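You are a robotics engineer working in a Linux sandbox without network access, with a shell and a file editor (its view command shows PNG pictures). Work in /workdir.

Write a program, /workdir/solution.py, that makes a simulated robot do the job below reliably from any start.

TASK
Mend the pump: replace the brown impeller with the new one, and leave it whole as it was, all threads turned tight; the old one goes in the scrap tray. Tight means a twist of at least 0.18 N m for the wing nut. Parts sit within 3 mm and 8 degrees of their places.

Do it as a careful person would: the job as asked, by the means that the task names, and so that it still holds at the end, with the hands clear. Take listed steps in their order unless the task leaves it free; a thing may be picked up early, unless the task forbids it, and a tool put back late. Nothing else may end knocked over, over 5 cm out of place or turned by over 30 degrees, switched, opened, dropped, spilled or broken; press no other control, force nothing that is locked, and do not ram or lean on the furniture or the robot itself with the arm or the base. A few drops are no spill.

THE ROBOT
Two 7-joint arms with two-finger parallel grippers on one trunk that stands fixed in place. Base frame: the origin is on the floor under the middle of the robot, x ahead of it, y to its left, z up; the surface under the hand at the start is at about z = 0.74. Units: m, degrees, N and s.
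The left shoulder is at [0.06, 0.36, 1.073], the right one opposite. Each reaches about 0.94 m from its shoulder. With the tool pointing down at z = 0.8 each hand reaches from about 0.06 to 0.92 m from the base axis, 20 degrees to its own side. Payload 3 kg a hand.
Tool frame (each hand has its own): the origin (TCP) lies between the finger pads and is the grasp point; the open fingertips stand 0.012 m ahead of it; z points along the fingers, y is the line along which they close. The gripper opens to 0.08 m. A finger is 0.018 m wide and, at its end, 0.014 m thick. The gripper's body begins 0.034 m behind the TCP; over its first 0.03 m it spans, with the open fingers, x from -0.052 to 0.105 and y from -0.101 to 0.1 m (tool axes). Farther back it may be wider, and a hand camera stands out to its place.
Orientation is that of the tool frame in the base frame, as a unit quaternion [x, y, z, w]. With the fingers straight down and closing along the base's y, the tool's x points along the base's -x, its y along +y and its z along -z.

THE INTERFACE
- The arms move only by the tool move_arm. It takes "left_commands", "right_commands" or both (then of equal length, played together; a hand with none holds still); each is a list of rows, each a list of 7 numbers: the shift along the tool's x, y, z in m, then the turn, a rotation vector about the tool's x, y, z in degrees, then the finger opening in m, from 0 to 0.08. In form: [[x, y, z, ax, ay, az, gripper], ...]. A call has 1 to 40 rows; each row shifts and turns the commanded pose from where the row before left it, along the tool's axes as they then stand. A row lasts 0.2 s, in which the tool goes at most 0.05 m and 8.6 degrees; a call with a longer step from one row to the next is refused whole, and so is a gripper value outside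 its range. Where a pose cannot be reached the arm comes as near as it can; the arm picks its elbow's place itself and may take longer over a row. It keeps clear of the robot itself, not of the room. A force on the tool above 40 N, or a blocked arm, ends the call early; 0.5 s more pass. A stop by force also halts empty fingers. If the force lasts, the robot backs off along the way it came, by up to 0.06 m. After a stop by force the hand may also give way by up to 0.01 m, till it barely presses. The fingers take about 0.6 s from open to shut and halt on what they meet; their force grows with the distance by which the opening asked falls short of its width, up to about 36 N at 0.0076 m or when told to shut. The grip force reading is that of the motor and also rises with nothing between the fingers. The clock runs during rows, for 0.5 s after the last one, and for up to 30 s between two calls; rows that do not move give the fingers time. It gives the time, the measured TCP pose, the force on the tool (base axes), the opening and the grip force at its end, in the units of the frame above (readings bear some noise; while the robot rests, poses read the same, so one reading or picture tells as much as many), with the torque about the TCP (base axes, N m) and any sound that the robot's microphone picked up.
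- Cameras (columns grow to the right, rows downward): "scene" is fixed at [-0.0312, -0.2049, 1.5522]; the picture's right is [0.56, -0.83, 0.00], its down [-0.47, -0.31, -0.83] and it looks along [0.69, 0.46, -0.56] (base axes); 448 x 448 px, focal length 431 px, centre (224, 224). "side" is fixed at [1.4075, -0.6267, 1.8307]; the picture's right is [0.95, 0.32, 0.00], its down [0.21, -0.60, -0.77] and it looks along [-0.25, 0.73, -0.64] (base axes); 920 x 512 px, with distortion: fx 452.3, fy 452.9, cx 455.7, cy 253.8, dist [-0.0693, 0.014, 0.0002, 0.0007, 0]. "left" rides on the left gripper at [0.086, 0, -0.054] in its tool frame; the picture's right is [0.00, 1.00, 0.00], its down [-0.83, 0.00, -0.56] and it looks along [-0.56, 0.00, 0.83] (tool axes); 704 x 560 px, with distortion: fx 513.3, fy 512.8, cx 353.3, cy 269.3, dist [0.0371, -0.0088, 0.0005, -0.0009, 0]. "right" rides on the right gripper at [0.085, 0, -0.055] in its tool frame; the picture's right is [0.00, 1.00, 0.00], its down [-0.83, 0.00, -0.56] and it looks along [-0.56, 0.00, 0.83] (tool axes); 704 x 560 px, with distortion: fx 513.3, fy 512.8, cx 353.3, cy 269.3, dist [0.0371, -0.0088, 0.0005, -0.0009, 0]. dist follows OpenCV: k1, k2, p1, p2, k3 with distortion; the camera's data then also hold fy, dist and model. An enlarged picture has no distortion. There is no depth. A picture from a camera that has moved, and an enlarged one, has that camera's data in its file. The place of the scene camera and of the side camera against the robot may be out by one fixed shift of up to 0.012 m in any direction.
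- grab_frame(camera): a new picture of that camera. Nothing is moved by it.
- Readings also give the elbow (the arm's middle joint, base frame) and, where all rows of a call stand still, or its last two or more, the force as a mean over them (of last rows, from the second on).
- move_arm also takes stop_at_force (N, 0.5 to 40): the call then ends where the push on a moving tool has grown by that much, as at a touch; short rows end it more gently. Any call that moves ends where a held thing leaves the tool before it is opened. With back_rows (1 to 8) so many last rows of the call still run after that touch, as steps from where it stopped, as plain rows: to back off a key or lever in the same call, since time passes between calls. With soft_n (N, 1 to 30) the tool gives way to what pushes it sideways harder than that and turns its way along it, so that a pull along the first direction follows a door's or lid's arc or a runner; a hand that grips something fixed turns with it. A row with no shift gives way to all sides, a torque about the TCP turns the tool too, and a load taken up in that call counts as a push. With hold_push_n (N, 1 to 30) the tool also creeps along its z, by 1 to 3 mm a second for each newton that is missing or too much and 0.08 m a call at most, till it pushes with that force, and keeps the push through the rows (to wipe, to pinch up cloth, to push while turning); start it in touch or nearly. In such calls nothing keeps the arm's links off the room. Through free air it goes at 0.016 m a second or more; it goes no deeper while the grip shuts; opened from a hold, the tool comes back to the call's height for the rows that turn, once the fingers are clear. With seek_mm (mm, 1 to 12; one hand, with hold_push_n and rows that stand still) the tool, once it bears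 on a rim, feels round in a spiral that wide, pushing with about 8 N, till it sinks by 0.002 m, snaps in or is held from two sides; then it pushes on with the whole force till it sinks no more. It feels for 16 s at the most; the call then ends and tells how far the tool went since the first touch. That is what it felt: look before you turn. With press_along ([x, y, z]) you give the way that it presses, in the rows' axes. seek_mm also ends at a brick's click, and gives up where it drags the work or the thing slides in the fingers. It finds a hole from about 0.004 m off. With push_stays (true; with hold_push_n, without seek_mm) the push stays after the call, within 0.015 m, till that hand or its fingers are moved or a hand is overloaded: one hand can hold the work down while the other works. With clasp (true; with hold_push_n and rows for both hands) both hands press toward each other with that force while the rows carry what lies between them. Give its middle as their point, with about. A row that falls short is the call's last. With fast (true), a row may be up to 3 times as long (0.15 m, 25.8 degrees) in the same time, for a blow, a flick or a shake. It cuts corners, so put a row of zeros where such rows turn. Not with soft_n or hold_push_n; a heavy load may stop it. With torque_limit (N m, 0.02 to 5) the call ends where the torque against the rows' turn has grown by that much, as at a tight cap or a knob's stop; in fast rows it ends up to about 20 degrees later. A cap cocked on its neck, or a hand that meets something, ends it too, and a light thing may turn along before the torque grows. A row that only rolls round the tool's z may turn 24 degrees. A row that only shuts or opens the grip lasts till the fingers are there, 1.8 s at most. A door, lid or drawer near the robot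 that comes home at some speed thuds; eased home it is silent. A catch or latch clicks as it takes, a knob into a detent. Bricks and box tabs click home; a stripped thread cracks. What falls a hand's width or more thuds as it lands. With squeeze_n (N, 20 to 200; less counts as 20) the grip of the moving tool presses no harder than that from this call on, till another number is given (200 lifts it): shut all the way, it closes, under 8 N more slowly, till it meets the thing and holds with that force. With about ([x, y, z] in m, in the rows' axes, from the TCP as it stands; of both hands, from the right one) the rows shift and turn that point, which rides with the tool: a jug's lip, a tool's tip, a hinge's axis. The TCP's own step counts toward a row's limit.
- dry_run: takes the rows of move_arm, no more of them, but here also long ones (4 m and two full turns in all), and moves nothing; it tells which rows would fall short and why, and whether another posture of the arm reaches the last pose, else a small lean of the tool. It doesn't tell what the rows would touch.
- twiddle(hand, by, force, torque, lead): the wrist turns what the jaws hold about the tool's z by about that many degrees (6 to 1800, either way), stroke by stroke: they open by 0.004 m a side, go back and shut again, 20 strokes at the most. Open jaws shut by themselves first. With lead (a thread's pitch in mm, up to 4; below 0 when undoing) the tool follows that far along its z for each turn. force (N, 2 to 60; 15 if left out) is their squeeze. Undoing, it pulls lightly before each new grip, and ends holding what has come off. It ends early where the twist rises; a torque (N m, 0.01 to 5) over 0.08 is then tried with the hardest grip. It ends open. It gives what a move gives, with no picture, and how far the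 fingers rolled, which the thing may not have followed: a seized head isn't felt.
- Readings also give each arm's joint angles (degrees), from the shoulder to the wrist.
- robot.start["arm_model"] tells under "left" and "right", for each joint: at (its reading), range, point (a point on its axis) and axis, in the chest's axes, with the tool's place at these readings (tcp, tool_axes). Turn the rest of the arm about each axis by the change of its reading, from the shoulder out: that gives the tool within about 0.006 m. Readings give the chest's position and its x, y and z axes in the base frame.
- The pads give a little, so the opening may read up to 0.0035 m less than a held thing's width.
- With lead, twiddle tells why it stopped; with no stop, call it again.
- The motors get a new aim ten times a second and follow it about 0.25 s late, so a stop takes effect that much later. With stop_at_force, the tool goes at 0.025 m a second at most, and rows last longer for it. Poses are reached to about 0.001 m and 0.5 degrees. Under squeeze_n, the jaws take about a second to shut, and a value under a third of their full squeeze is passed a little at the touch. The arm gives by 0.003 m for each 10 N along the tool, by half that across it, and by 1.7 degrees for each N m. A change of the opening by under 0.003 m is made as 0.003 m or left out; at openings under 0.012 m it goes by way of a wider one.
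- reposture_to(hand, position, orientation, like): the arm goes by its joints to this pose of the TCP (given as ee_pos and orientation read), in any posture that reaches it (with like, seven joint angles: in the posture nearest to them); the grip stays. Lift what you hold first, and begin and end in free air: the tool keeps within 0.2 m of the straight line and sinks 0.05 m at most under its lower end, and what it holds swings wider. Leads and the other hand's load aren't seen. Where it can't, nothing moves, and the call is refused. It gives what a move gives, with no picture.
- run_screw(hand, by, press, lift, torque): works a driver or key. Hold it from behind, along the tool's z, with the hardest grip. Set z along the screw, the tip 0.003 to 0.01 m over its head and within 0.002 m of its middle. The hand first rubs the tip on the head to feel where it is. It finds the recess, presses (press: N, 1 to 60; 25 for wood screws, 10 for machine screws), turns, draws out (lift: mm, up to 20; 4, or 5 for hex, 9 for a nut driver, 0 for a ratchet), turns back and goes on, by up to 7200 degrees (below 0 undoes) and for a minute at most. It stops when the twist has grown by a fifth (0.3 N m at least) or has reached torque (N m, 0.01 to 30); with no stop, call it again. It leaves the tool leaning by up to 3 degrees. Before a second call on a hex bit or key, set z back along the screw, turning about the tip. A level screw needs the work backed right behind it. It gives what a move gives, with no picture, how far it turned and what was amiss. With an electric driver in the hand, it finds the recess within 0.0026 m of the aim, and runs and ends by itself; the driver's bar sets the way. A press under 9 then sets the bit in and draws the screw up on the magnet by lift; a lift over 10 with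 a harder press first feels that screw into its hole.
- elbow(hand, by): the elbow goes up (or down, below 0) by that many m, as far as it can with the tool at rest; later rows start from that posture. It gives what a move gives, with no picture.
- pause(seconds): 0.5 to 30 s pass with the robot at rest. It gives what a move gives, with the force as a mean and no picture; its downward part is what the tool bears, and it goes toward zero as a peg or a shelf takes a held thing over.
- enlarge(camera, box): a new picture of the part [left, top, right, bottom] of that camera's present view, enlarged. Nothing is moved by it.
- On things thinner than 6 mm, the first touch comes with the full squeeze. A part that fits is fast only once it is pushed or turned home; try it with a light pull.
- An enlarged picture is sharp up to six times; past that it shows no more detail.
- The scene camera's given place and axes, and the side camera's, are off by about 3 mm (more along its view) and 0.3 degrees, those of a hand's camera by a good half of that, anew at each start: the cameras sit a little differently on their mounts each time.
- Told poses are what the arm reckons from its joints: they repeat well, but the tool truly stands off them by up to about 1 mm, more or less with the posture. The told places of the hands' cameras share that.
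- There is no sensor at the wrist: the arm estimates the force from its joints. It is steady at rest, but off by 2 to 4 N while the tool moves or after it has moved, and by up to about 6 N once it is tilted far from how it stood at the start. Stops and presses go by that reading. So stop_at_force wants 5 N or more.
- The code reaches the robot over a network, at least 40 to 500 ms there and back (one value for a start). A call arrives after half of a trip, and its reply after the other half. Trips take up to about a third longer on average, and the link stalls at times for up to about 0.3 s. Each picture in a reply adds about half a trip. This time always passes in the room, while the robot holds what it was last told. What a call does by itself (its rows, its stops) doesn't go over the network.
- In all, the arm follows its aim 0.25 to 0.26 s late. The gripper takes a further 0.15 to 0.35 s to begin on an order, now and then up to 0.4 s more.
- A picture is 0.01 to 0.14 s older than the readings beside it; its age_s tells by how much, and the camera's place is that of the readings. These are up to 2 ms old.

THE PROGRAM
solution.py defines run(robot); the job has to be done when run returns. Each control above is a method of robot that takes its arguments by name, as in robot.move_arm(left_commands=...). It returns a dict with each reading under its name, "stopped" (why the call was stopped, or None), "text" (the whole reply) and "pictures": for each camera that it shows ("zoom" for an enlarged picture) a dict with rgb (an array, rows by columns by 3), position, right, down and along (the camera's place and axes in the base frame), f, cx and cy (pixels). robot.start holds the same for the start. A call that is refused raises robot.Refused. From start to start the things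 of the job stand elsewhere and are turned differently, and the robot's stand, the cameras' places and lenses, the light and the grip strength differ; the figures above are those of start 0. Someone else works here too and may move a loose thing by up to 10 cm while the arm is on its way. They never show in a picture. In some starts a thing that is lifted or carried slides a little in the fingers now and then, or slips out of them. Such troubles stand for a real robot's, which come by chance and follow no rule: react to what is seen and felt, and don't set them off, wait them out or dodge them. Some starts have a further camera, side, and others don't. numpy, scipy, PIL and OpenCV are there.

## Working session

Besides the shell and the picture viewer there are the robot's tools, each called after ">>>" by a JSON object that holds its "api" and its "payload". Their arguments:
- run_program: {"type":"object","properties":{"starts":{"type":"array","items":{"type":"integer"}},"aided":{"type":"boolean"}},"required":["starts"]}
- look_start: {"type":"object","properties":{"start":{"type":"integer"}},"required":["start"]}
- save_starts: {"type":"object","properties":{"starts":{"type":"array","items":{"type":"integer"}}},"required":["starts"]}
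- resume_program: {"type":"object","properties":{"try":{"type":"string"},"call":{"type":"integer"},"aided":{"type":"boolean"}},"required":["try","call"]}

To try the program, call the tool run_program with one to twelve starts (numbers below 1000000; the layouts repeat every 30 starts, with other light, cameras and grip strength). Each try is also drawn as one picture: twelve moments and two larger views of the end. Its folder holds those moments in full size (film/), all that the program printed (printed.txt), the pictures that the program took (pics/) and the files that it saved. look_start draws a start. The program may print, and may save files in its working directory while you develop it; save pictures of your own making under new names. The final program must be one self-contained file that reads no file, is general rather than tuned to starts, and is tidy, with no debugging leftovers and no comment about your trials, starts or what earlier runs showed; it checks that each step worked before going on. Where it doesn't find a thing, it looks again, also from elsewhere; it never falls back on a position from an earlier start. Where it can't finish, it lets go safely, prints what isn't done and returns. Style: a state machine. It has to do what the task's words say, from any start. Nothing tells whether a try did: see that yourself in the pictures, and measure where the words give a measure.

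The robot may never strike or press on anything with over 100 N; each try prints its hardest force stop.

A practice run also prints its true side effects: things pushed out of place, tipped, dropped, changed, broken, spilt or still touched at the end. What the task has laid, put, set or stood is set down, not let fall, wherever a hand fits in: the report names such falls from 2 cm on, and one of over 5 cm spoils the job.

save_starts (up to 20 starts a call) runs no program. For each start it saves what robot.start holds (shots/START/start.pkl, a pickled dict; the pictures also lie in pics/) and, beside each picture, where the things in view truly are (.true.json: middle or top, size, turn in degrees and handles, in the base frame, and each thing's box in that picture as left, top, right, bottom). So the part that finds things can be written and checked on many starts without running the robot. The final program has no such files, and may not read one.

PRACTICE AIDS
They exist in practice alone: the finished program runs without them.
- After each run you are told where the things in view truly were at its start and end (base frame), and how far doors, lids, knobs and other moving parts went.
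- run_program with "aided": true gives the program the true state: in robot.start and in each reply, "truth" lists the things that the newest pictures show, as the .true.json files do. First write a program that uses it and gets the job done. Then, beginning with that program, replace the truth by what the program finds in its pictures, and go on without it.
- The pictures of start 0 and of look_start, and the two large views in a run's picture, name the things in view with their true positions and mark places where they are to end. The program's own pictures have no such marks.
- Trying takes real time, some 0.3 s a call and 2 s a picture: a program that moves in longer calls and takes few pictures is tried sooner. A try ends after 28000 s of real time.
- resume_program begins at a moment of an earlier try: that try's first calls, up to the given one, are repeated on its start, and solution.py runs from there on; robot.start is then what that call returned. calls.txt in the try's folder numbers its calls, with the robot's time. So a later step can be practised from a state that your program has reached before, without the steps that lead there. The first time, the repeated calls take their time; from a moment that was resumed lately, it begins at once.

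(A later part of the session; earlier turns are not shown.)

```bash
cd /workdir && ls && wc -l src/* && cat tmp/x6.py && cat build.py && cat lg.sh
```

```text
build.py
dev_parts.py
devv.py
ed.py
lg.sh
lib0.py
lib1.py
mont.py
ortho.py
pics
runs
shots
show.py
solution.py
src
start0
tmp
   195 src/a_geom.py
    80 src/b_parts.py
   285 src/c_view.py
   218 src/d_arm.py
   192 src/e_bench.py
   506 src/f_see.py
   648 src/g_job.py
    66 src/z_dev.py
  2190 total
def truth_of(part):
    t = [x for x in DEV['truth'] if ('nut' if part.shape is NUT else 'impeller') in x['name']]
    t.sort(key=lambda x: np.linalg.norm(np.array(x['centre']) - part.middle))
    return [(x['centre'], x['yaw'], x['tilt']) for x in t[:1]], part.middle.round(4)
def EXTRA(job, state):
    job.survey(); job.calibrate(); job.draw_pump_near()
    arm, bench = job.arm, job.bench
    nut = bench.nuts[1]
    job.unscrew(nut); arm.rise(0.012, 0.004).run()
    rng = np.random.default_rng(int(bench.motor.pose[0, 3] * 1e4))
    for trial in range(5):
        part = nut if trial < 4 else bench.new
        try:
            if trial == 4:
                if arm.load: job.put_aside(arm)
                job.bring(part)
            frame = job.spare_place(arm, part, arm)
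            hand = frame @ inverse(part.grip)
            if trial in (1, 3):
                a = np.radians(rng.uniform(0, 360)); c = bench.motor.pose[:3, 3]
                for _ in range(50):
                    a += 0.7
                    hand = upright(*(c + [0.085 * np.cos(a), 0.085 * np.sin(a), 0.025]), heading(hand))
                    if arm.reaches(hand, 0.03) and hand[0, 3] < bench.back_edge() - 0.06: break
            hand = raised(hand, 0.11) @ (pose(rotation=turn('x', 12)) if trial < 4 else pitched(50))
            job.travel(arm, hand)
            arm.load, part.place, part.pose = None, 'lost', arm.pose @ part.grip
            arm.jaws(0.04).rest(5).run()
            note('DROPPED', trial, where(part.pose))
            job.find_again(part)
            note('FOUND', where(part.pose), truth_of(part))
            for k in range(3):
                try:
                    job.bring(part); break
                except Trouble as t:
                    note('TROUBLE', t); job.recover()
            note('BROUGHT', arm.load is part)
            if arm.load is None: break
        except Trouble as t:
            note('FAILED', t, truth_of(part)); break
    job.stand_clear()
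import sys,glob,re,pickle,base64,argparse
p=argparse.ArgumentParser(); p.add_argument('--final',action='store_true'); p.add_argument('--stop'); p.add_argument('--resume',nargs=2); p.add_argument('--extra'); p.add_argument('--out',default='/workdir/solution.py'); a=p.parse_args()
s=''.join(open(f).read() for f in sorted(glob.glob('/workdir/src/[0a-y]_*.py')))
if a.final:
    s=''.join(l for l in s.splitlines(True) if not l.rstrip().endswith('# dev'))
else:
    s+=open('/workdir/src/z_dev.py').read()+'STOP_AT = %r\n'%a.stop
    r=None
    if a.resume:
        c=pickle.load(open('/workdir/runs/%s/dev.pkl'%a.resume[0],'rb'))['ckpt']; k=int(a.resume[1]); r=base64.b64encode(pickle.dumps((k,*c[k]))).decode(); print('resume',k,c[k][0])
    s+='RESUME = %r\n'%r
    if a.extra: s+=open(a.extra).read()
compile(s,'solution.py','exec'); open(a.out,'w').write(s); print(len(s.splitlines()),'lines')
#!/bin/bash
# lg.sh RUN [from-regex] [n] : the log, compact
f=/workdir/runs/$1/log.txt
awk -v r="${2:-.}" '$0~r{p=1} p' $f | sed 's/stopped in//; s/(.* hand): the force on the tool//; s/changed by as much as was asked; the commanded pose now li/guard/; s/  */ /g; s/^ //; s/\[ /[/g; s/ o0.00//' | grep -v -E "${4:-^$}" | head -${3:-60} | cut -c1-150
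```

```bash
cd /workdir && cat src/a_geom.py src/b_parts.py
```

```text
import copy
from contextlib import suppress
from dataclasses import dataclass
from functools import cached_property
from itertools import product

import cv2
import numpy as np
from scipy.spatial.transform import Rotation

MM = 0.001
PIXEL_MIDDLE = 0.5     # a pixel's middle in the coordinates of the cameras' data
CLEAR_STEP = 0.010     # a change of tone per pixel that counts as an edge
EDGE_DOUBT = 2.0       # doubt in an edge point, as a multiple of the matching blur


# ---------------------------------------------------------------- poses

def unit(v):
    return v / np.maximum(np.linalg.norm(v, axis=-1, keepdims=True), 1e-12)


def turn(axis, degrees):
    return Rotation.from_euler(axis, degrees, degrees=True).as_matrix()


def pose(position=(0, 0, 0), rotation=np.eye(3)):
    frame = np.eye(4)
    frame[:3, :3], frame[:3, 3] = rotation, position
    return frame


def upright(x, y, z, yaw=0.0):
    return pose((x, y, z), turn('z', yaw))


def pitched(degrees):
    return pose(rotation=turn('y', degrees))


def bearing(vector):
    return float(np.degrees(np.arctan2(vector[1], vector[0])))


def carry(frame, points):
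    return np.asarray(points) @ frame[:3, :3].T + frame[:3, 3]


def inverse(frame):
    return pose(-frame[:3, 3] @ frame[:3, :3], frame[:3, :3].T)


def raised(frame, height):
    return pose((0, 0, height)) @ frame


def nudged(frame, step):
    """The frame shifted by step[:3] and turned about its own origin by step[3:]."""
    return pose(frame[:3, 3] + step[:3], Rotation.from_rotvec(step[3:]).as_matrix() @ frame[:3, :3])


def gap(frame, other):
    """The step that takes `other` to `frame`."""
    twist = Rotation.from_matrix(frame[:3, :3] @ other[:3, :3].T).as_rotvec()
    return np.r_[frame[:3, 3] - other[:3, 3], twist]


def distance(frame, other):
    return float(np.linalg.norm(frame[:3, 3] - other[:3, 3]))


def heading(frame):
    return float(np.degrees(np.arctan2(frame[1, 0] - frame[0, 1], frame[0, 0] + frame[1, 1])))


def lean(frame):
    return float(np.degrees(np.arccos(np.clip(frame[2, 2], -1, 1))))


def wrap(degrees, period=360.0):
    return (degrees + period / 2) % period - period / 2


def spread(shift, height, tilt, yaw):
    """Standard deviations of a pose: mm across, mm up, degrees of tilt and of yaw."""
    return np.r_[np.array([shift, shift, height]) * MM, np.radians([tilt, tilt, yaw])]


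# ---------------------------------------------------------------- shapes

def circle(radius, z, count=32):
    angles = np.arange(count) * 2 * np.pi / count
    return np.c_[radius * np.cos(angles), radius * np.sin(angles), np.full(count, float(z))]


def box(x0, x1, y0, y1):
    return [(x0, y0), (x1, y0), (x1, y1), (x0, y1)]


class Shape:
    """A part as the camera sees it: points on its edges and the convex bodies that hide them.

    Sizes are given in mm, outlines counter-clockwise.
    """

    def __init__(self, spacing):
        self.spacing = spacing * MM
        self.rows = np.zeros((0, 13))
        self.bodies = []

    def add_edges(self, starts, ends, normals_a, normals_b):
        starts, ends, normals_a, normals_b = (
            v.reshape(-1, 3) for v in np.broadcast_arrays(starts, ends, normals_a, normals_b))
        lengths = np.linalg.norm(ends - starts, axis=1) / self.spacing
        counts = np.maximum(1, np.floor(lengths + 0.37)).astype(int)
        of = np.repeat(np.arange(len(counts)), counts)
        share = (np.concatenate([np.arange(n) for n in counts]) + 0.5) / counts[of]
        points = starts[of] + share[:, None] * (ends - starts)[of]
        rows = np.c_[points, unit(ends - starts)[of], normals_a[of], normals_b[of], (lengths / counts)[of]]
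        self.rows = np.vstack([self.rows, rows])

    def loft(self, rings, frame=np.eye(4), edges=True, opaque=True):
        rings = carry(frame, np.asarray(rings, float) * MM)
        onward = np.roll(rings, -1, axis=1)
        around, along = onward - rings, np.diff(rings + onward, axis=0)
        sides = unit(np.cross(around[:-1] + around[1:], along))
        axis = unit(np.cross(rings[0], onward[0]).sum(0))
        cap = np.broadcast_to(axis, (1,) + rings.shape[1:])
        faces = np.concatenate([-cap, sides, cap])
        if edges:
            self.add_edges(rings, onward, faces[:-1], faces[1:])
            self.add_edges(rings[:-1], rings[1:], np.roll(sides, 1, axis=1), sides)
        if opaque:
            for k, normals in enumerate(sides):
                self.bodies.append((rings[k:k + 2].reshape(-1, 3), np.vstack([normals, axis, -axis])))
        return self

    def join(self, other, frame):
        turned = other.rows[:, 3:12].reshape(-1, 3) @ frame[:3, :3].T
        rows = np.c_[carry(frame, other.rows[:, :3]), turned.reshape(-1, 9), other.rows[:, 12]]
        self.rows = np.vstack([self.rows, rows])
        self.bodies += [(carry(frame, corners), normals @ frame[:3, :3].T) for corners, normals in other.bodies]
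        return self

    @property
    def points(self):
        return self.rows[:, :3]

    @cached_property
    def middle(self):
        return (self.points.min(0) + self.points.max(0)) / 2 * [0, 0, 1]

    @cached_property
    def radius(self):
        return float(np.linalg.norm(self.points - self.middle, axis=1).max())

    def bottom(self, frame):
        return float(carry(frame, self.points)[:, 2].min())

    def top(self, frame):
        return float(carry(frame, self.points)[:, 2].max())

    def lathe(self, profile, frame=np.eye(4), count=32, **kinds):
        return self.loft([circle(r, z, count) for r, z in profile], frame, **kinds)

    def prism(self, outline, low, high, frame=np.eye(4), **kinds):
        return self.loft([np.c_[outline, np.full(len(outline), z)] for z in (low, high)], frame, **kinds)

    def mark(self, loop, frame=np.eye(4)):
        """A closed line on a face that looks along the frame's z."""
        loop = carry(frame, np.asarray(loop) * MM)
        self.add_edges(loop, np.roll(loop, -1, axis=0), frame[:3, 2], np.zeros(3))
        return self

    def outline(self, eye):
        """Points, tangents and weights of the edges that face `eye` (own frame)."""
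        points, a, b = self.rows[:, :3], self.rows[:, 6:9], self.rows[:, 9:12]
        sight = unit(eye - points)
        front_a, front_b = (a * sight).sum(1) > 0, (b * sight).sum(1) > 0
        rim = front_a != front_b
        crease = front_a & front_b & ((a * b).sum(1) < 0.8)
        rows = self.rows[rim | crease]
        return rows[:, :3], rows[:, 3:6], rows[:, 12] * np.where(rim, 1.0, 0.5)[rim | crease]

    def hides(self, eye, points, grow=-0.2 * MM):
        """Which of the points lie behind or in the part, seen from `eye` (own frame)."""
        hidden = np.zeros(len(points), bool)
        for corners, normals in self.bodies:
            outside = points @ normals.T - (corners @ normals.T).max(0) - grow
            rate = (eye - points) @ normals.T + 1e-15
            cut = -outside / rate
            enter = np.where(rate < 0, cut, 0).max(1)
            leave = np.where(rate > 0, cut, 1).min(1)
            hidden |= np.maximum(enter, 0) < leave
        return hidden


# ---------------------------------------------------------------- the parts of the pump
# The motor's frame has its origin on the shaft's axis at the foot of the base plate, and its y
# towards the single stud. Every other part has its origin in the middle of its underside.

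STUDS = [54 * np.array([np.cos(a), np.sin(a), 0]) * MM for a in np.radians([90, 212, 328])]
HOUSING_SEAT, NUT_SEAT, IMPELLER_SEAT = 51.9 * MM, 57 * MM, 53.8 * MM
STUD_TOP = SHAFT_TOP = 69 * MM
THREAD_LENGTH, THREAD_PITCH = 6 * MM, 1 * MM


def add_flange(shape, low, high):
    half = [(22.25, 24.4), (12.9, 60.2), (9.2, 62.8)]
    ear = np.array(half + [(-x, y) for x, y in half[::-1]])
    ears = [ear @ turn('z', angle)[:2, :2].T for angle in (0, 122, 238)]
    shape.prism(np.vstack(ears), low, high, opaque=False)
    for piece in ears + [np.vstack([ear[[0, -1]] for ear in ears])]:
        shape.prism(piece, low, high, edges=False)


STUD_PROFILE = [(3, 51.85), (3, 67.5), (2.03, 69)]


def add_motor_body(shape, **kinds):
    return shape.prism(box(-32, 32, -30, 30), 5, 45, **kinds).prism(box(-50, 50, -18, 18), 5, 38, **kinds)


def motor_shape():
    shape = add_motor_body(Shape(2.5).prism(box(-74.9, 74.9, -54.8, 54.8), 0, 5), edges=False)
    add_flange(shape, 45.1, 51.85)
    for stud in STUDS:
        shape.lathe(STUD_PROFILE, pose(stud), count=20)
    shape.mark(circle(24.4, 51.85, 48)).mark(circle(27.6, 51.85, 48)).lathe([(7, 51.85), (7, 53.4)])
    return shape.loft([np.c_[box(-r, r, -r, r), [z] * 4] for r, z in ((3, 53.4), (3, 67.3), (2, 68.8))])


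def housing_shape():
    shape = Shape(2.5)
    add_flange(shape, 0, 5.1)
    shape.lathe([(28.05, 5.1), (28.05, 30.25), (14, 38.25), (14, 55.7), (15.18, 56.15), (14, 61.35)], count=48)
    shape.mark(circle(10.77, 61.35))
    for stud in STUDS:
        shape.mark(circle(3.6, 5.1, 16), pose(stud))
    outlet = pose(np.array([8, 0, 18.25]) * MM, turn('x', 90))
    return shape.lathe([(10.05, 25), (10.05, 51.5), (11.3, 52), (10, 57.1)], outlet).mark(circle(6.8, 57.1), outlet)


def nut_shape():
    shape = Shape(0.8).lathe([(7, 0), (5.8, 10)]).mark(circle(3.33, 10))
    wing = [(5, 2), (9.56, 3.55), (11.13, 4.75), (14.68, 17.25), (14.55, 18.65), (13.53, 19.95),
            (11.55, 20.55), (9.74, 20.4), (8.47, 19.4), (4.6, 9.65)]
    for side in (0, 180):
        shape.prism(wing, -1.45, 1.45, pose(rotation=turn('z', side) @ turn('x', 90)))
    return shape


def impeller_shape():
    shape = Shape(1.2).lathe([(8, 0), (8, 25)])
    for side in (0, 90):
        shape.prism(box(-20.95, 20.95, -1.49, 1.49), 0.15, 12.85, upright(0, 0, 0, side))
    return shape


def tray_shape():
    angles = np.radians(np.arange(0, 91, 22.5))
    corner = 45 + 10 * np.c_[np.cos(angles), np.sin(angles)]
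    outline = np.vstack([corner @ turn('z', side)[:2, :2].T for side in (0, 90, 180, 270)])
    return Shape(4).prism(outline, 2, 21)


def finger_shape():
    shape = Shape(3).prism(box(-9, 9, 0, 14.5), -7.5, 7.5).prism(box(-5, 5, 0, 14), 7, 12)
    return shape.loft([np.c_[box(-12, 12, 22, 44), [-34] * 4], np.c_[box(-10, 10, 8, 17), [-6.5] * 4]])


MOTOR, HOUSING, NUT = motor_shape(), housing_shape(), nut_shape()
IMPELLER, TRAY, FINGER = impeller_shape(), tray_shape(), finger_shape()
PUMP = motor_shape().join(HOUSING, pose((0, 0, HOUSING_SEAT)))
STUD, MOTOR_BODY = Shape(0.8).lathe(STUD_PROFILE, count=20), add_motor_body(Shape(2.5))
```

```bash
cd /workdir && cat src/c_view.py src/d_arm.py
```

```text
# ---------------------------------------------------------------- pictures

def camera_pose(picture):
    axes = np.array([picture['right'], picture['down'], picture['along']]).T
    return pose(picture['position'], Rotation.from_matrix(axes).as_matrix())


class Camera:
    """A lens at its told pose, moved by the correction found for its mount."""

    def __init__(self, picture, told, correction):
        self.told, self.camera = told, told @ correction
        self.focal = np.array([picture['f'], picture.get('fy', picture['f'])])
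        self.centre = np.array([picture['cx'], picture['cy']]) - PIXEL_MIDDLE
        self.dist = np.array(picture.get('dist', np.zeros(5)), float)
        self.size = np.array(np.shape(picture['rgb'])[1::-1])

    @property
    def eye(self):
        return self.camera[:3, 3]

    def local(self, points):
        return (np.asarray(points) - self.eye) @ self.camera[:3, :3]

    def project(self, points):
        q = self.local(points)
        x, y = np.clip(np.moveaxis(q[..., :2] / np.maximum(q[..., 2:], 1e-3), -1, 0), -1.5, 1.5)
        k1, k2, p1, p2, k3 = self.dist
        r = x * x + y * y
        gain = 1 + r * (k1 + r * (k2 + r * k3))
        bent = np.stack([x * gain + 2 * p1 * x * y + p2 * (r + 2 * x * x),
                         y * gain + 2 * p2 * x * y + p1 * (r + 2 * y * y)], -1)
        return bent * self.focal + self.centre

    def on_level(self, pixels, z):
        """Where the pixels' rays meet the level z."""
        matrix = np.array([[self.focal[0], 0, self.centre[0]], [0, self.focal[1], self.centre[1]], [0, 0, 1]])
        flat = cv2.undistortPoints(np.asarray(pixels, float).reshape(-1, 1, 2), matrix, self.dist)[:, 0]
        rays = np.c_[flat, np.ones(len(flat))] @ self.camera[:3, :3].T
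        return self.eye + rays * ((z - self.eye[2]) / np.minimum(rays[:, 2], -1e-3))[:, None]

    def holds(self, pixels, margin=0):
        return ((pixels >= margin) & (pixels <= self.size - 1 - margin)).all(-1)

    def silhouette(self, shape, frame, size=None, origin=0, zoom=1):
        mask = np.zeros((self.size if size is None else size)[::-1], np.uint8)
        corners = carry(frame, np.vstack([corners for corners, _ in shape.bodies]))
        if self.local(corners)[:, 2].max() > 0.02:
            pixels = np.round((self.project(corners) - origin) * zoom * 8).astype(np.int32)
            for body in np.split(pixels, np.cumsum([len(corners) for corners, _ in shape.bodies])[:-1]):
                cv2.fillConvexPoly(mask, cv2.convexHull(body), 1, shift=3)
        return mask


def chroma(rgb):
    """Log ratios of red and of blue to green."""
    level = np.log(cv2.GaussianBlur(np.asarray(rgb, np.float32), (0, 0), 1) + 4)
    return level[..., [0, 2]] - level[..., [1]]


def board_tint(rgb):
    """The chroma of the green board in this picture, or None if it shows too little of it."""
    ratios = chroma(rgb)
    green = (ratios[..., 0] < -0.1) & (ratios[..., 1] < -0.05) & (ratios[..., 1] > -0.6)
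    return np.median(ratios[green], axis=0) if green.mean() > 0.1 else None


class View(Camera):
    """A picture of a hand camera, with the hand's pose and the fingers that stand in it."""

    def __init__(self, picture, correction, hand, blockers, tint):
        super().__init__(picture, camera_pose(picture), correction)
        self.rgb, self.hand, self.blockers, self.tint = np.asarray(picture['rgb']), hand, blockers, tint
        self.tone = cv2.GaussianBlur(np.sqrt(self.rgb.astype(np.float32) / 255 + 0.02), (0, 0), 0.9)

    def from_hand(self):
        """The same picture with the hand's frame as the world."""
        view, back = copy.copy(self), inverse(self.hand)
        view.told, view.camera, view.hand = back @ self.told, back @ self.camera, np.eye(4)
        view.blockers = [(shape, back @ frame, grow) for shape, frame, grow in self.blockers]
        return view

    @cached_property
    def colours(self):
        """Masks of the colours, judged against the board's green so that a cast doesn't matter."""
        red, blue = np.moveaxis(chroma(self.rgb) - self.tint, -1, 0)
        green = (abs(red) < 0.12) & (abs(blue) < 0.11)
        return {'green': green,
                'pale': (blue > 0.09) & (red < 0.6) & ~green,
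                'brass': (blue < -0.33) & (red < 0.85),
                'brown': (red > 0.25) & (red < 0.85) & (blue < 0.2),
                'red': (red > 0.7) & (blue > -0.15)}

    def covered(self, others=(), margin=3):
        """The pixels taken up by the fingers and by `others`."""
        mask = np.zeros(self.size[::-1], np.uint8)
        for shape, frame, _ in [*self.blockers, *others]:
            mask |= self.silhouette(shape, frame)
        return cv2.dilate(mask, np.ones((2 * margin + 1,) * 2, np.uint8)) > 0

    def sample(self, image, points):
        """The image's values at the points, and which of them the picture holds."""
        pixels = self.project(points)
        inside = self.holds(pixels, 1) & (self.local(points)[..., 2] > 0.02)
        columns, rows = np.moveaxis(np.clip(np.round(pixels), 0, self.size - 1).astype(int), -1, 0)
        return image[rows, columns], inside

    def hidden(self, points, others=()):
        """Which points lie behind the fingers or behind the (shape, pose, margin) of `others`."""
        covered = np.zeros(len(points), bool)
        for shape, frame, grow in [*self.blockers, *others]:
            back = inverse(frame)
            covered |= shape.hides(carry(back, self.eye), carry(back, points), grow)
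        return covered

    def edges_of(self, shape, frame, others=()):
        """The edge points of a part that this picture can show, in the part's frame."""
        eye = carry(inverse(frame), self.eye)
        points, tangents, weights = shape.outline(eye)
        placed = carry(frame, points)
        keep = self.holds(self.project(placed), 3) & (self.local(placed)[:, 2] > 0.02)
        keep[keep] = ~shape.hides(eye, points[keep])
        keep[keep] = ~self.hidden(placed[keep], others)
        return points[keep], tangents[keep], weights[keep]

    def normals(self, points, tangents):
        """Unit normals in the picture of edges in space, and how broadside they are seen."""
        run = self.project(points + tangents * MM) - self.project(points)
        broadside = np.linalg.norm(run, axis=1) * self.local(points)[:, 2] / (self.focal[0] * MM)
        return unit(run[:, ::-1] * [-1, 1]), np.minimum(broadside, 1)

    def steps_near(self, pixels, normals, reach, count=4):
        """The offsets and strengths of the clearest colour steps along each normal."""
        stride = max(1.0, reach / 24)
        offsets = np.arange(-np.ceil(reach / stride) - 2, np.ceil(reach / stride) + 3) * stride
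        line = pixels[:, None] + normals[:, None] * offsets[:, None]
        profile = 0
        for aside in (-1.5, 0, 1.5):
            at = (line + aside * (normals[:, ::-1] * [-1, 1])[:, None]).astype(np.float32)
            profile = profile + cv2.remap(self.tone, at[..., 0], at[..., 1], cv2.INTER_LINEAR,
                                          borderMode=cv2.BORDER_REPLICATE)
        slope = np.linalg.norm(profile[:, 2:] - profile[:, :-2], axis=2) / (6 * stride)
        before, here, after = slope[:, :-2], slope[:, 1:-1], slope[:, 2:]
        peaks = np.where((here > before) & (here >= after), here, 0)
        place = offsets[2:-2] + stride * 0.5 * (before - after) / np.minimum(before + after - 2 * here, -1e-9)
        best = np.argsort(-peaks, axis=1)[:, :count]
        strength = np.take_along_axis(peaks, best, 1) ** 2
        return np.take_along_axis(place, best, 1), strength / (strength + CLEAR_STEP ** 2)


class Guess:
    """A part's pose under adjustment, tied to `prior` with the standard deviations `sigma`."""

    def __init__(self, shape, frame, sigma, prior=None):
        self.shape, self.pose, self.sigma = shape, frame.copy(), sigma
        self.prior = (frame if prior is None else prior).copy()
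        self.score = self.support = self.overlap = 0.0


class Match:
    """The edge points of one part in one picture, with the colour steps found near them."""

    def __init__(self, view, guess, others, reach):
        self.view, self.guess = view, guess
        self.points, tangents, self.weights = view.edges_of(guess.shape, guess.pose, others)
        if len(self.points):
            placed = carry(guess.pose, self.points)
            self.pixels = view.project(placed)
            self.normals, broadside = view.normals(placed, tangents @ guess.pose[:3, :3].T)
            self.weights = self.weights * broadside
            self.scale = view.focal[0] / np.median(view.local(placed)[:, 2])
            self.offsets, self.strengths = view.steps_near(self.pixels, self.normals, max(4, reach * self.scale))

    def misses(self, blur):
        """For each point: how far its edge lies from it (m), and how sure that edge is."""
        moved = ((self.view.project(carry(self.guess.pose, self.points)) - self.pixels) * self.normals).sum(1)
        errors = (self.offsets - moved[:, None]) / self.scale
        blur = max(blur, 0.8 / self.scale)
        likely = self.strengths * np.exp(-0.5 * np.minimum((errors / blur) ** 2, 60))
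        total = likely.sum(1) + 1e-12
        return (likely * errors).sum(1) / total, likely.max(1), blur

    def slopes(self):
        """How the points move along their normals with a step of the part, and of the camera."""
        placed = carry(self.guess.pose, self.points)
        q = self.view.local(placed)
        across = np.c_[self.normals, -(self.normals * q[:, :2]).sum(1) / q[:, 2]]
        across *= (self.view.focal[0] / self.scale / q[:, 2])[:, None]
        push = across @ self.view.camera[:3, :3].T
        return (np.c_[push, np.cross(placed - self.guess.pose[:3, 3], push)],
                -np.c_[across, np.cross(q, across)])


def fit(guesses, views, reaches=(4, 2, 1, 0.6), others=(), mount=None):
    """Moves the guesses till their edges lie on those in the pictures.

    `reaches` are the search widths in mm, round by round. With `mount`, a Guess of the camera's
    correction, that is adjusted too. Each guess gets the share of its edges found (score) and
    their amount (support).
    """
    unknowns = list(guesses) + ([mount] if mount else [])
    matches = []
    for reach in reaches:
        matches = []
        for view in views:
            for guess in guesses:
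                around = [(g.shape, g.pose, -0.2 * MM) for g in guesses if g is not guess]
                matches.append(Match(view, guess, around + list(others), reach * MM))
        matches = [m for m in matches if len(m.points)]
        for blur in np.array([0.5, 0.4, 0.3, 0.25]) * reach * MM:
            weight = np.concatenate([1 / g.sigma ** 2 for g in unknowns])
            matrix = np.diag(weight)
            pull = weight * np.concatenate([gap(g.prior, g.pose) for g in unknowns])
            for match in matches:
                errors, likely, width = match.misses(blur)
                slopes = np.zeros((len(errors), len(weight)))
                first = 6 * guesses.index(match.guess)
                slopes[:, first:first + 6], of_camera = match.slopes()
                if mount:
                    slopes[:, -6:] = of_camera
                trust = match.weights * likely / (likely + 0.15) / (EDGE_DOUBT * width) ** 2
                matrix += slopes.T @ (slopes * trust[:, None])
                pull += slopes.T @ (errors * trust)
            for guess, step in zip(unknowns, np.linalg.solve(matrix, pull).reshape(-1, 6)):
                guess.pose = nudged(guess.pose, step)
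            if mount:
                for view in views:
                    view.camera = view.told @ mount.pose
    for guess in guesses:
        own = [m for m in matches if m.guess is guess]
        guess.support = float(sum(m.weights @ m.misses(0.3 * MM)[1] for m in own))
        guess.score = guess.support / max(sum(m.weights.sum() for m in own), 1.0)


def overlaps(view, shape, evidence, frames, slack):
    """Slides each pose sideways, by `slack` at most, to where its silhouette best covers the evidence.

    The poses lie close together. Returns (overlap, pose) pairs; an overlap of 1 is a perfect one.
    """
    middle = carry(frames[0], shape.middle)
    scale = view.focal[0] / max(view.local(middle)[2], 0.03)
    zoom = min(1.0, 30 / (shape.radius * scale))
    half, play = int(1.6 * shape.radius * scale * zoom) + 3, int(slack * scale * zoom)
    centre = view.project(middle)
    origin = centre - (half + play) / zoom
    warp = np.array([[zoom, 0, -zoom * origin[0]], [0, zoom, -zoom * origin[1]]])
    window = cv2.warpAffine(cv2.blur(evidence, (int(1 / zoom) | 1,) * 2), warp, (2 * (half + play) + 1,) * 2)
    found = []
    for frame in frames:
        inside = view.silhouette(shape, frame, np.full(2, 2 * half + 1), centre - half / zoom, zoom)
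        ring = cv2.dilate(inside, np.ones((9, 9), np.uint8)) - inside
        template = (inside / max(inside.sum(), 1) - ring / max(ring.sum(), 1)).astype(np.float32)
        _, best, _, at = cv2.minMaxLoc(cv2.matchTemplate(window, template, cv2.TM_CCORR))
        before, after = view.on_level([centre, centre + (np.array(at) - play) / zoom], middle[2])
        found.append((best, pose(after - before) @ frame))
    return found


def evidence_of(view, colour, others):
    """Plus one half where the picture has the colour, minus where not, 0 where known things cover it."""
    return np.where(view.covered(others, 0), 0, view.colours[colour] - 0.5).astype(np.float32)


def colour_share(view, guess, colour, others):
    """How much of what the picture can show of the part has the part's colour."""
    visible = (view.silhouette(guess.shape, guess.pose) > 0) & ~view.covered(others, 0)
    return float(view.colours[colour][visible].sum() / max(visible.sum(), 1))


def locate(view, shape, colour, groups, slack, sigma, others=(), tries=3):
    """The best Guess for a part, starting from groups of rough poses; None if nothing is like it."""
    evidence = evidence_of(view, colour, others)
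    rough = [pair for frames in groups for pair in overlaps(view, shape, evidence, frames, slack)]
    rough.sort(key=lambda pair: -pair[0])
    reaches = (8, 5, 3, 2, 1) if shape.radius > 0.05 else (3, 2, 1, 0.6)
    guesses = []
    for overlap, frame in rough[:tries]:
        if overlap > 0.15:
            guess = Guess(shape, frame, sigma)
            fit([guess], [view], reaches, others)
            guess.overlap = overlaps(view, shape, evidence, [guess.pose], 0)[0][0]
            guesses.append(guess)
    return max(guesses, key=lambda guess: guess.score + 0.5 * guess.overlap, default=None)


# ---------------------------------------------------------------- the arms
# Poses of a hand have z up the fingers, y along their closing and the camera on the side of -x:
# a hand that points straight down has an upright pose.

TOOL_AXES = pose(rotation=np.diag([-1.0, 1.0, -1.0]))
WRIST_BACK, WRIST_ASIDE, WRIST_RADIUS, ARM_SPAN = 0.2071, 0.088, 0.085, 0.7194
ROLL_RANGE = 148       # degrees that the wrist may roll to either side of its middle
ROW_SHIFT, ROW_TURN, ROW_ROLL = 0.045, 8.0, 23.0
GUARD_FORCE = 12


class Trouble(Exception):
    """A step didn't work; the state that raised it may be tried again."""


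class Arm:
    """Queues rows for one arm and keeps track of the pose that it was last told."""

    def __init__(self, robot, side):
        self.robot, self.side, self.reading = robot, side, robot.start
        model = robot.start['arm_model'][side]
        self.shoulder = np.add(robot.start['chest position'], model['point'][0])
        self.middle_roll = float(np.mean(model['range'][6]) * np.sign(self.pose[:3, 2] @ model['axis'][6]))
        self.lens = robot.start['pictures'][side]
        self.mount = inverse(self.pose) @ camera_pose(self.lens)
        self.correction, self.calibrated, self.tint = np.eye(4), False, np.array([-0.26, -0.27])
        self.aim, self.opening, self.queue = self.pose, min(self.width, 0.08), []
        self.load, self.least_width = None, 0.0

    @property
    def pose(self):
        rotation = Rotation.from_quat(self.reading[self.side + '_orientation']).as_matrix()
        return pose(self.reading[self.side + '_ee_pos'], rotation) @ TOOL_AXES

    @property
    def width(self):
        return self.reading[self.side + '_width']

    @property
    def force(self):
        return np.array(self.reading[self.side + '_contact_force'])

    @property
    def torque(self):
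        return self.reading[self.side + '_wrist_torque'][2]

    def middle_yaw(self, position):
        """The hand's yaw at this place with the wrist in the middle of its range."""
        return bearing(np.subtract(position[:2], self.shoulder[:2])) + self.middle_roll

    def roll_of(self, hand):
        return wrap(heading(hand) - self.middle_yaw(hand[:3, 3]))

    def wrist(self, hand):
        """Where the forearm ends."""
        shoulder = carry(inverse(hand), self.shoulder)
        return carry(hand, np.r_[unit(shoulder[:2]) * WRIST_ASIDE, WRIST_BACK])

    def spare_reach(self, hand):
        return ARM_SPAN - float(np.linalg.norm(self.wrist(hand) - self.shoulder))

    def reaches(self, hand, spare=0.012):
        return self.spare_reach(hand) >= spare and abs(self.roll_of(hand)) <= ROLL_RANGE

    def within_reach(self, hand):
        """The pose, drawn towards the shoulder as far as it has to be."""
        inward = np.r_[unit(self.shoulder[:2] - hand[:2, 3]), 0] * 0.005
        while self.spare_reach(hand) < 0.015:
            hand = pose(inward) @ hand
        return hand

    def row(self, hand):
        step = gap(TOOL_AXES @ inverse(self.aim) @ hand @ TOOL_AXES, np.eye(4))
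        self.queue.append([*np.round(step[:3], 7).tolist(), *np.round(np.degrees(step[3:]), 5).tolist(),
                           float(self.opening)])
        self.aim = hand

    def line(self, goal, pace=ROW_SHIFT):
        start, step = self.aim, gap(goal, self.aim)
        rows = max(np.linalg.norm(step[:3]) / pace, np.degrees(np.linalg.norm(step[3:])) / ROW_TURN)
        count = int(np.ceil(rows - 1e-4))
        for index in range(count):
            self.row(nudged(start, step * (index + 1) / count))
        return self

    def roll(self, degrees, pace=ROW_ROLL):
        count = max(1, int(np.ceil(abs(degrees) / pace)))
        for _ in range(count):
            self.row(self.aim @ upright(0, 0, 0, degrees / count))
        return self

    def swing(self, pivot, degrees, pace=ROW_TURN):
        """Turns about the vertical through `pivot`."""
        count = max(1, int(np.ceil(abs(degrees) / pace)))
        for _ in range(count):
            self.row(pose(pivot) @ upright(0, 0, 0, degrees / count) @ pose(-pivot) @ self.aim)
        return self

    def move(self, goal, pace=ROW_SHIFT):
        """A straight line on which the wrist turns the way that its range allows."""
        yaw, goal_yaw = (self.middle_yaw(hand[:3, 3]) + self.roll_of(hand) for hand in (self.aim, goal))
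        on_the_way = min(90.0, ROW_TURN * distance(goal, self.aim) / pace)
        extra = goal_yaw - yaw - np.clip(goal_yaw - yaw, -on_the_way, on_the_way)
        if abs(extra) > ROW_TURN:
            self.line(nudged(self.aim, gap(goal @ upright(0, 0, 0, -extra), self.aim) / 2), pace).roll(extra)
        return self.line(goal, pace)

    def rise(self, height, pace=ROW_SHIFT):
        return self.line(self.aim @ pose((0, 0, height)), pace)

    def jaws(self, opening):
        self.opening = opening
        return self.rest(1)

    def rest(self, count=3):
        for _ in range(count):
            self.row(self.aim)
        return self

    def run(self, **limits):
        """Plays the queued rows. True if nothing stopped them."""
        rows, self.queue = self.queue, []
        for first in range(0, len(rows), 40):
            self.reading = self.robot.move_arm(**{self.side + '_commands': rows[first:first + 40]}, **limits)
            if self.reading['stopped']:
                note('stop', self.side, self.reading['stopped'][:110], self.force, where(self.pose))  # dev
                self.aim = self.pose
                if self.load:
                    self.rest(2)
                    rows, self.queue = self.queue, []
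                    self.reading = self.robot.move_arm(**{self.side + '_commands': rows})
                self.check_load()
                return False
        self.check_load()
        return True

    def check_load(self):
        if self.load and self.width < self.least_width:
            part, self.load = self.load, None
            part.place, part.pose = 'lost', self.pose @ part.grip
            raise Trouble(f'the {part.name} slipped out of the fingers')

    def arrive(self, goal):
        """Plays the queued rows through free air and makes sure that they ended at the goal."""
        for _ in range(3):
            if not self.rest().run() and 'left the tool' not in self.reading['stopped']:
                raise Trouble(f'the {self.side} arm was stopped on its way')
            miss = gap(goal, self.pose)
            if np.linalg.norm(miss[:3]) < 0.002 and np.linalg.norm(miss[3:]) < np.radians(2):
                return
            note('short', self.side, miss.round(4), where(goal))  # dev
            self.aim = self.pose
            self.move(goal)
        self.aim, self.queue = self.pose, []
        raise Trouble(f'the {self.side} arm cannot get to its place')

    def go(self, goal, pace=ROW_SHIFT):
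        self.move(goal, pace).arrive(goal)

    def travel(self, goal, height):
        """Goes to the goal by way of the level `height`."""
        if np.linalg.norm((goal - self.aim)[:2, 3]) > 0.012:
            if self.aim[2, 3] < height:
                self.line(raised(self.aim, height - self.aim[2, 3])).rest(1)
            self.move(raised(goal, max(0.0, height - goal[2, 3]))).rest(1)
        self.go(goal)

    def settle(self, goal):
        """Takes out what the joints' friction leaves of the way to the goal."""
        for _ in range(3):
            miss = gap(goal, self.pose)
            if np.linalg.norm(miss[:2]) < 0.3 * MM and abs(miss[2]) < 0.5 * MM and abs(miss[3:]).max() < 0.008:
                break
            miss[3:] *= abs(miss[3:]) > 0.006
            self.line(nudged(self.aim, miss)).rest(2).run()
        note('settle', (gap(goal, self.pose)[:3] * 1000).round(1), np.degrees(gap(goal, self.pose)[3:]).round(1))  # dev

    def lower(self, depth, pace=0.005, guard=GUARD_FORCE):
        """Goes gently down the fingers' line. Returns how far it fell short of the depth."""
        start = self.pose
        self.rise(-depth, pace).rest(2).run(stop_at_force=guard)
        return depth + (inverse(start) @ self.pose)[2, 3]

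    def touch_down(self, goal, beyond, pace=0.005):
        """Goes gently to a little under the goal, or till it touches. Returns its height over the goal."""
        self.line(raised(goal, -beyond), pace).rest(2).run(stop_at_force=GUARD_FORCE)
        return self.pose[2, 3] - goal[2, 3]

    def feel_in(self):
        """Feels round on what the held part bears on, till the part sinks."""
        self.rest().run(hold_push_n=8, seek_mm=4)
        self.aim = self.pose

    def bear_down(self, force):
        """Presses straight down and keeps the push till this hand is moved again."""
        down = -(self.aim @ TOOL_AXES)[2, :3]
        return self.rest(12).run(hold_push_n=force, press_along=down.tolist(), push_stays=True)

    def look(self, at=None, radius=0.0):
        """A picture of the hand's camera, enlarged round the point `at` if there is one."""
        if at is None:
            picture = self.robot.grab_frame(camera=self.side)['pictures'][self.side]
            tint = board_tint(picture['rgb'])
            self.tint = self.tint if tint is None else tint
        else:
            camera = Camera(self.lens, self.pose @ self.mount, self.correction)
            share = np.clip(radius * camera.focal[0] / camera.local(at)[2] * 2 / camera.size[1], 1 / 6, 1)
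            half = camera.size * share / 2
            middle = np.clip(camera.project(at), half, camera.size - half)
            corners = np.round(np.r_[middle - half, middle + half]).astype(int).tolist()
            picture = self.robot.enlarge(camera=self.side, box=corners)['pictures']['zoom']
        hand = camera_pose(picture) @ inverse(self.mount)
        margin = (0.8 if self.calibrated else 3) * MM
        fingers = [(FINGER, hand @ upright(0, 0, 0, side) @ pose((0, self.width / 2, 0)) @ TOOL_AXES, margin)
                   for side in (0, 180)]
        return View(picture, self.correction, hand, fingers, self.tint)
```

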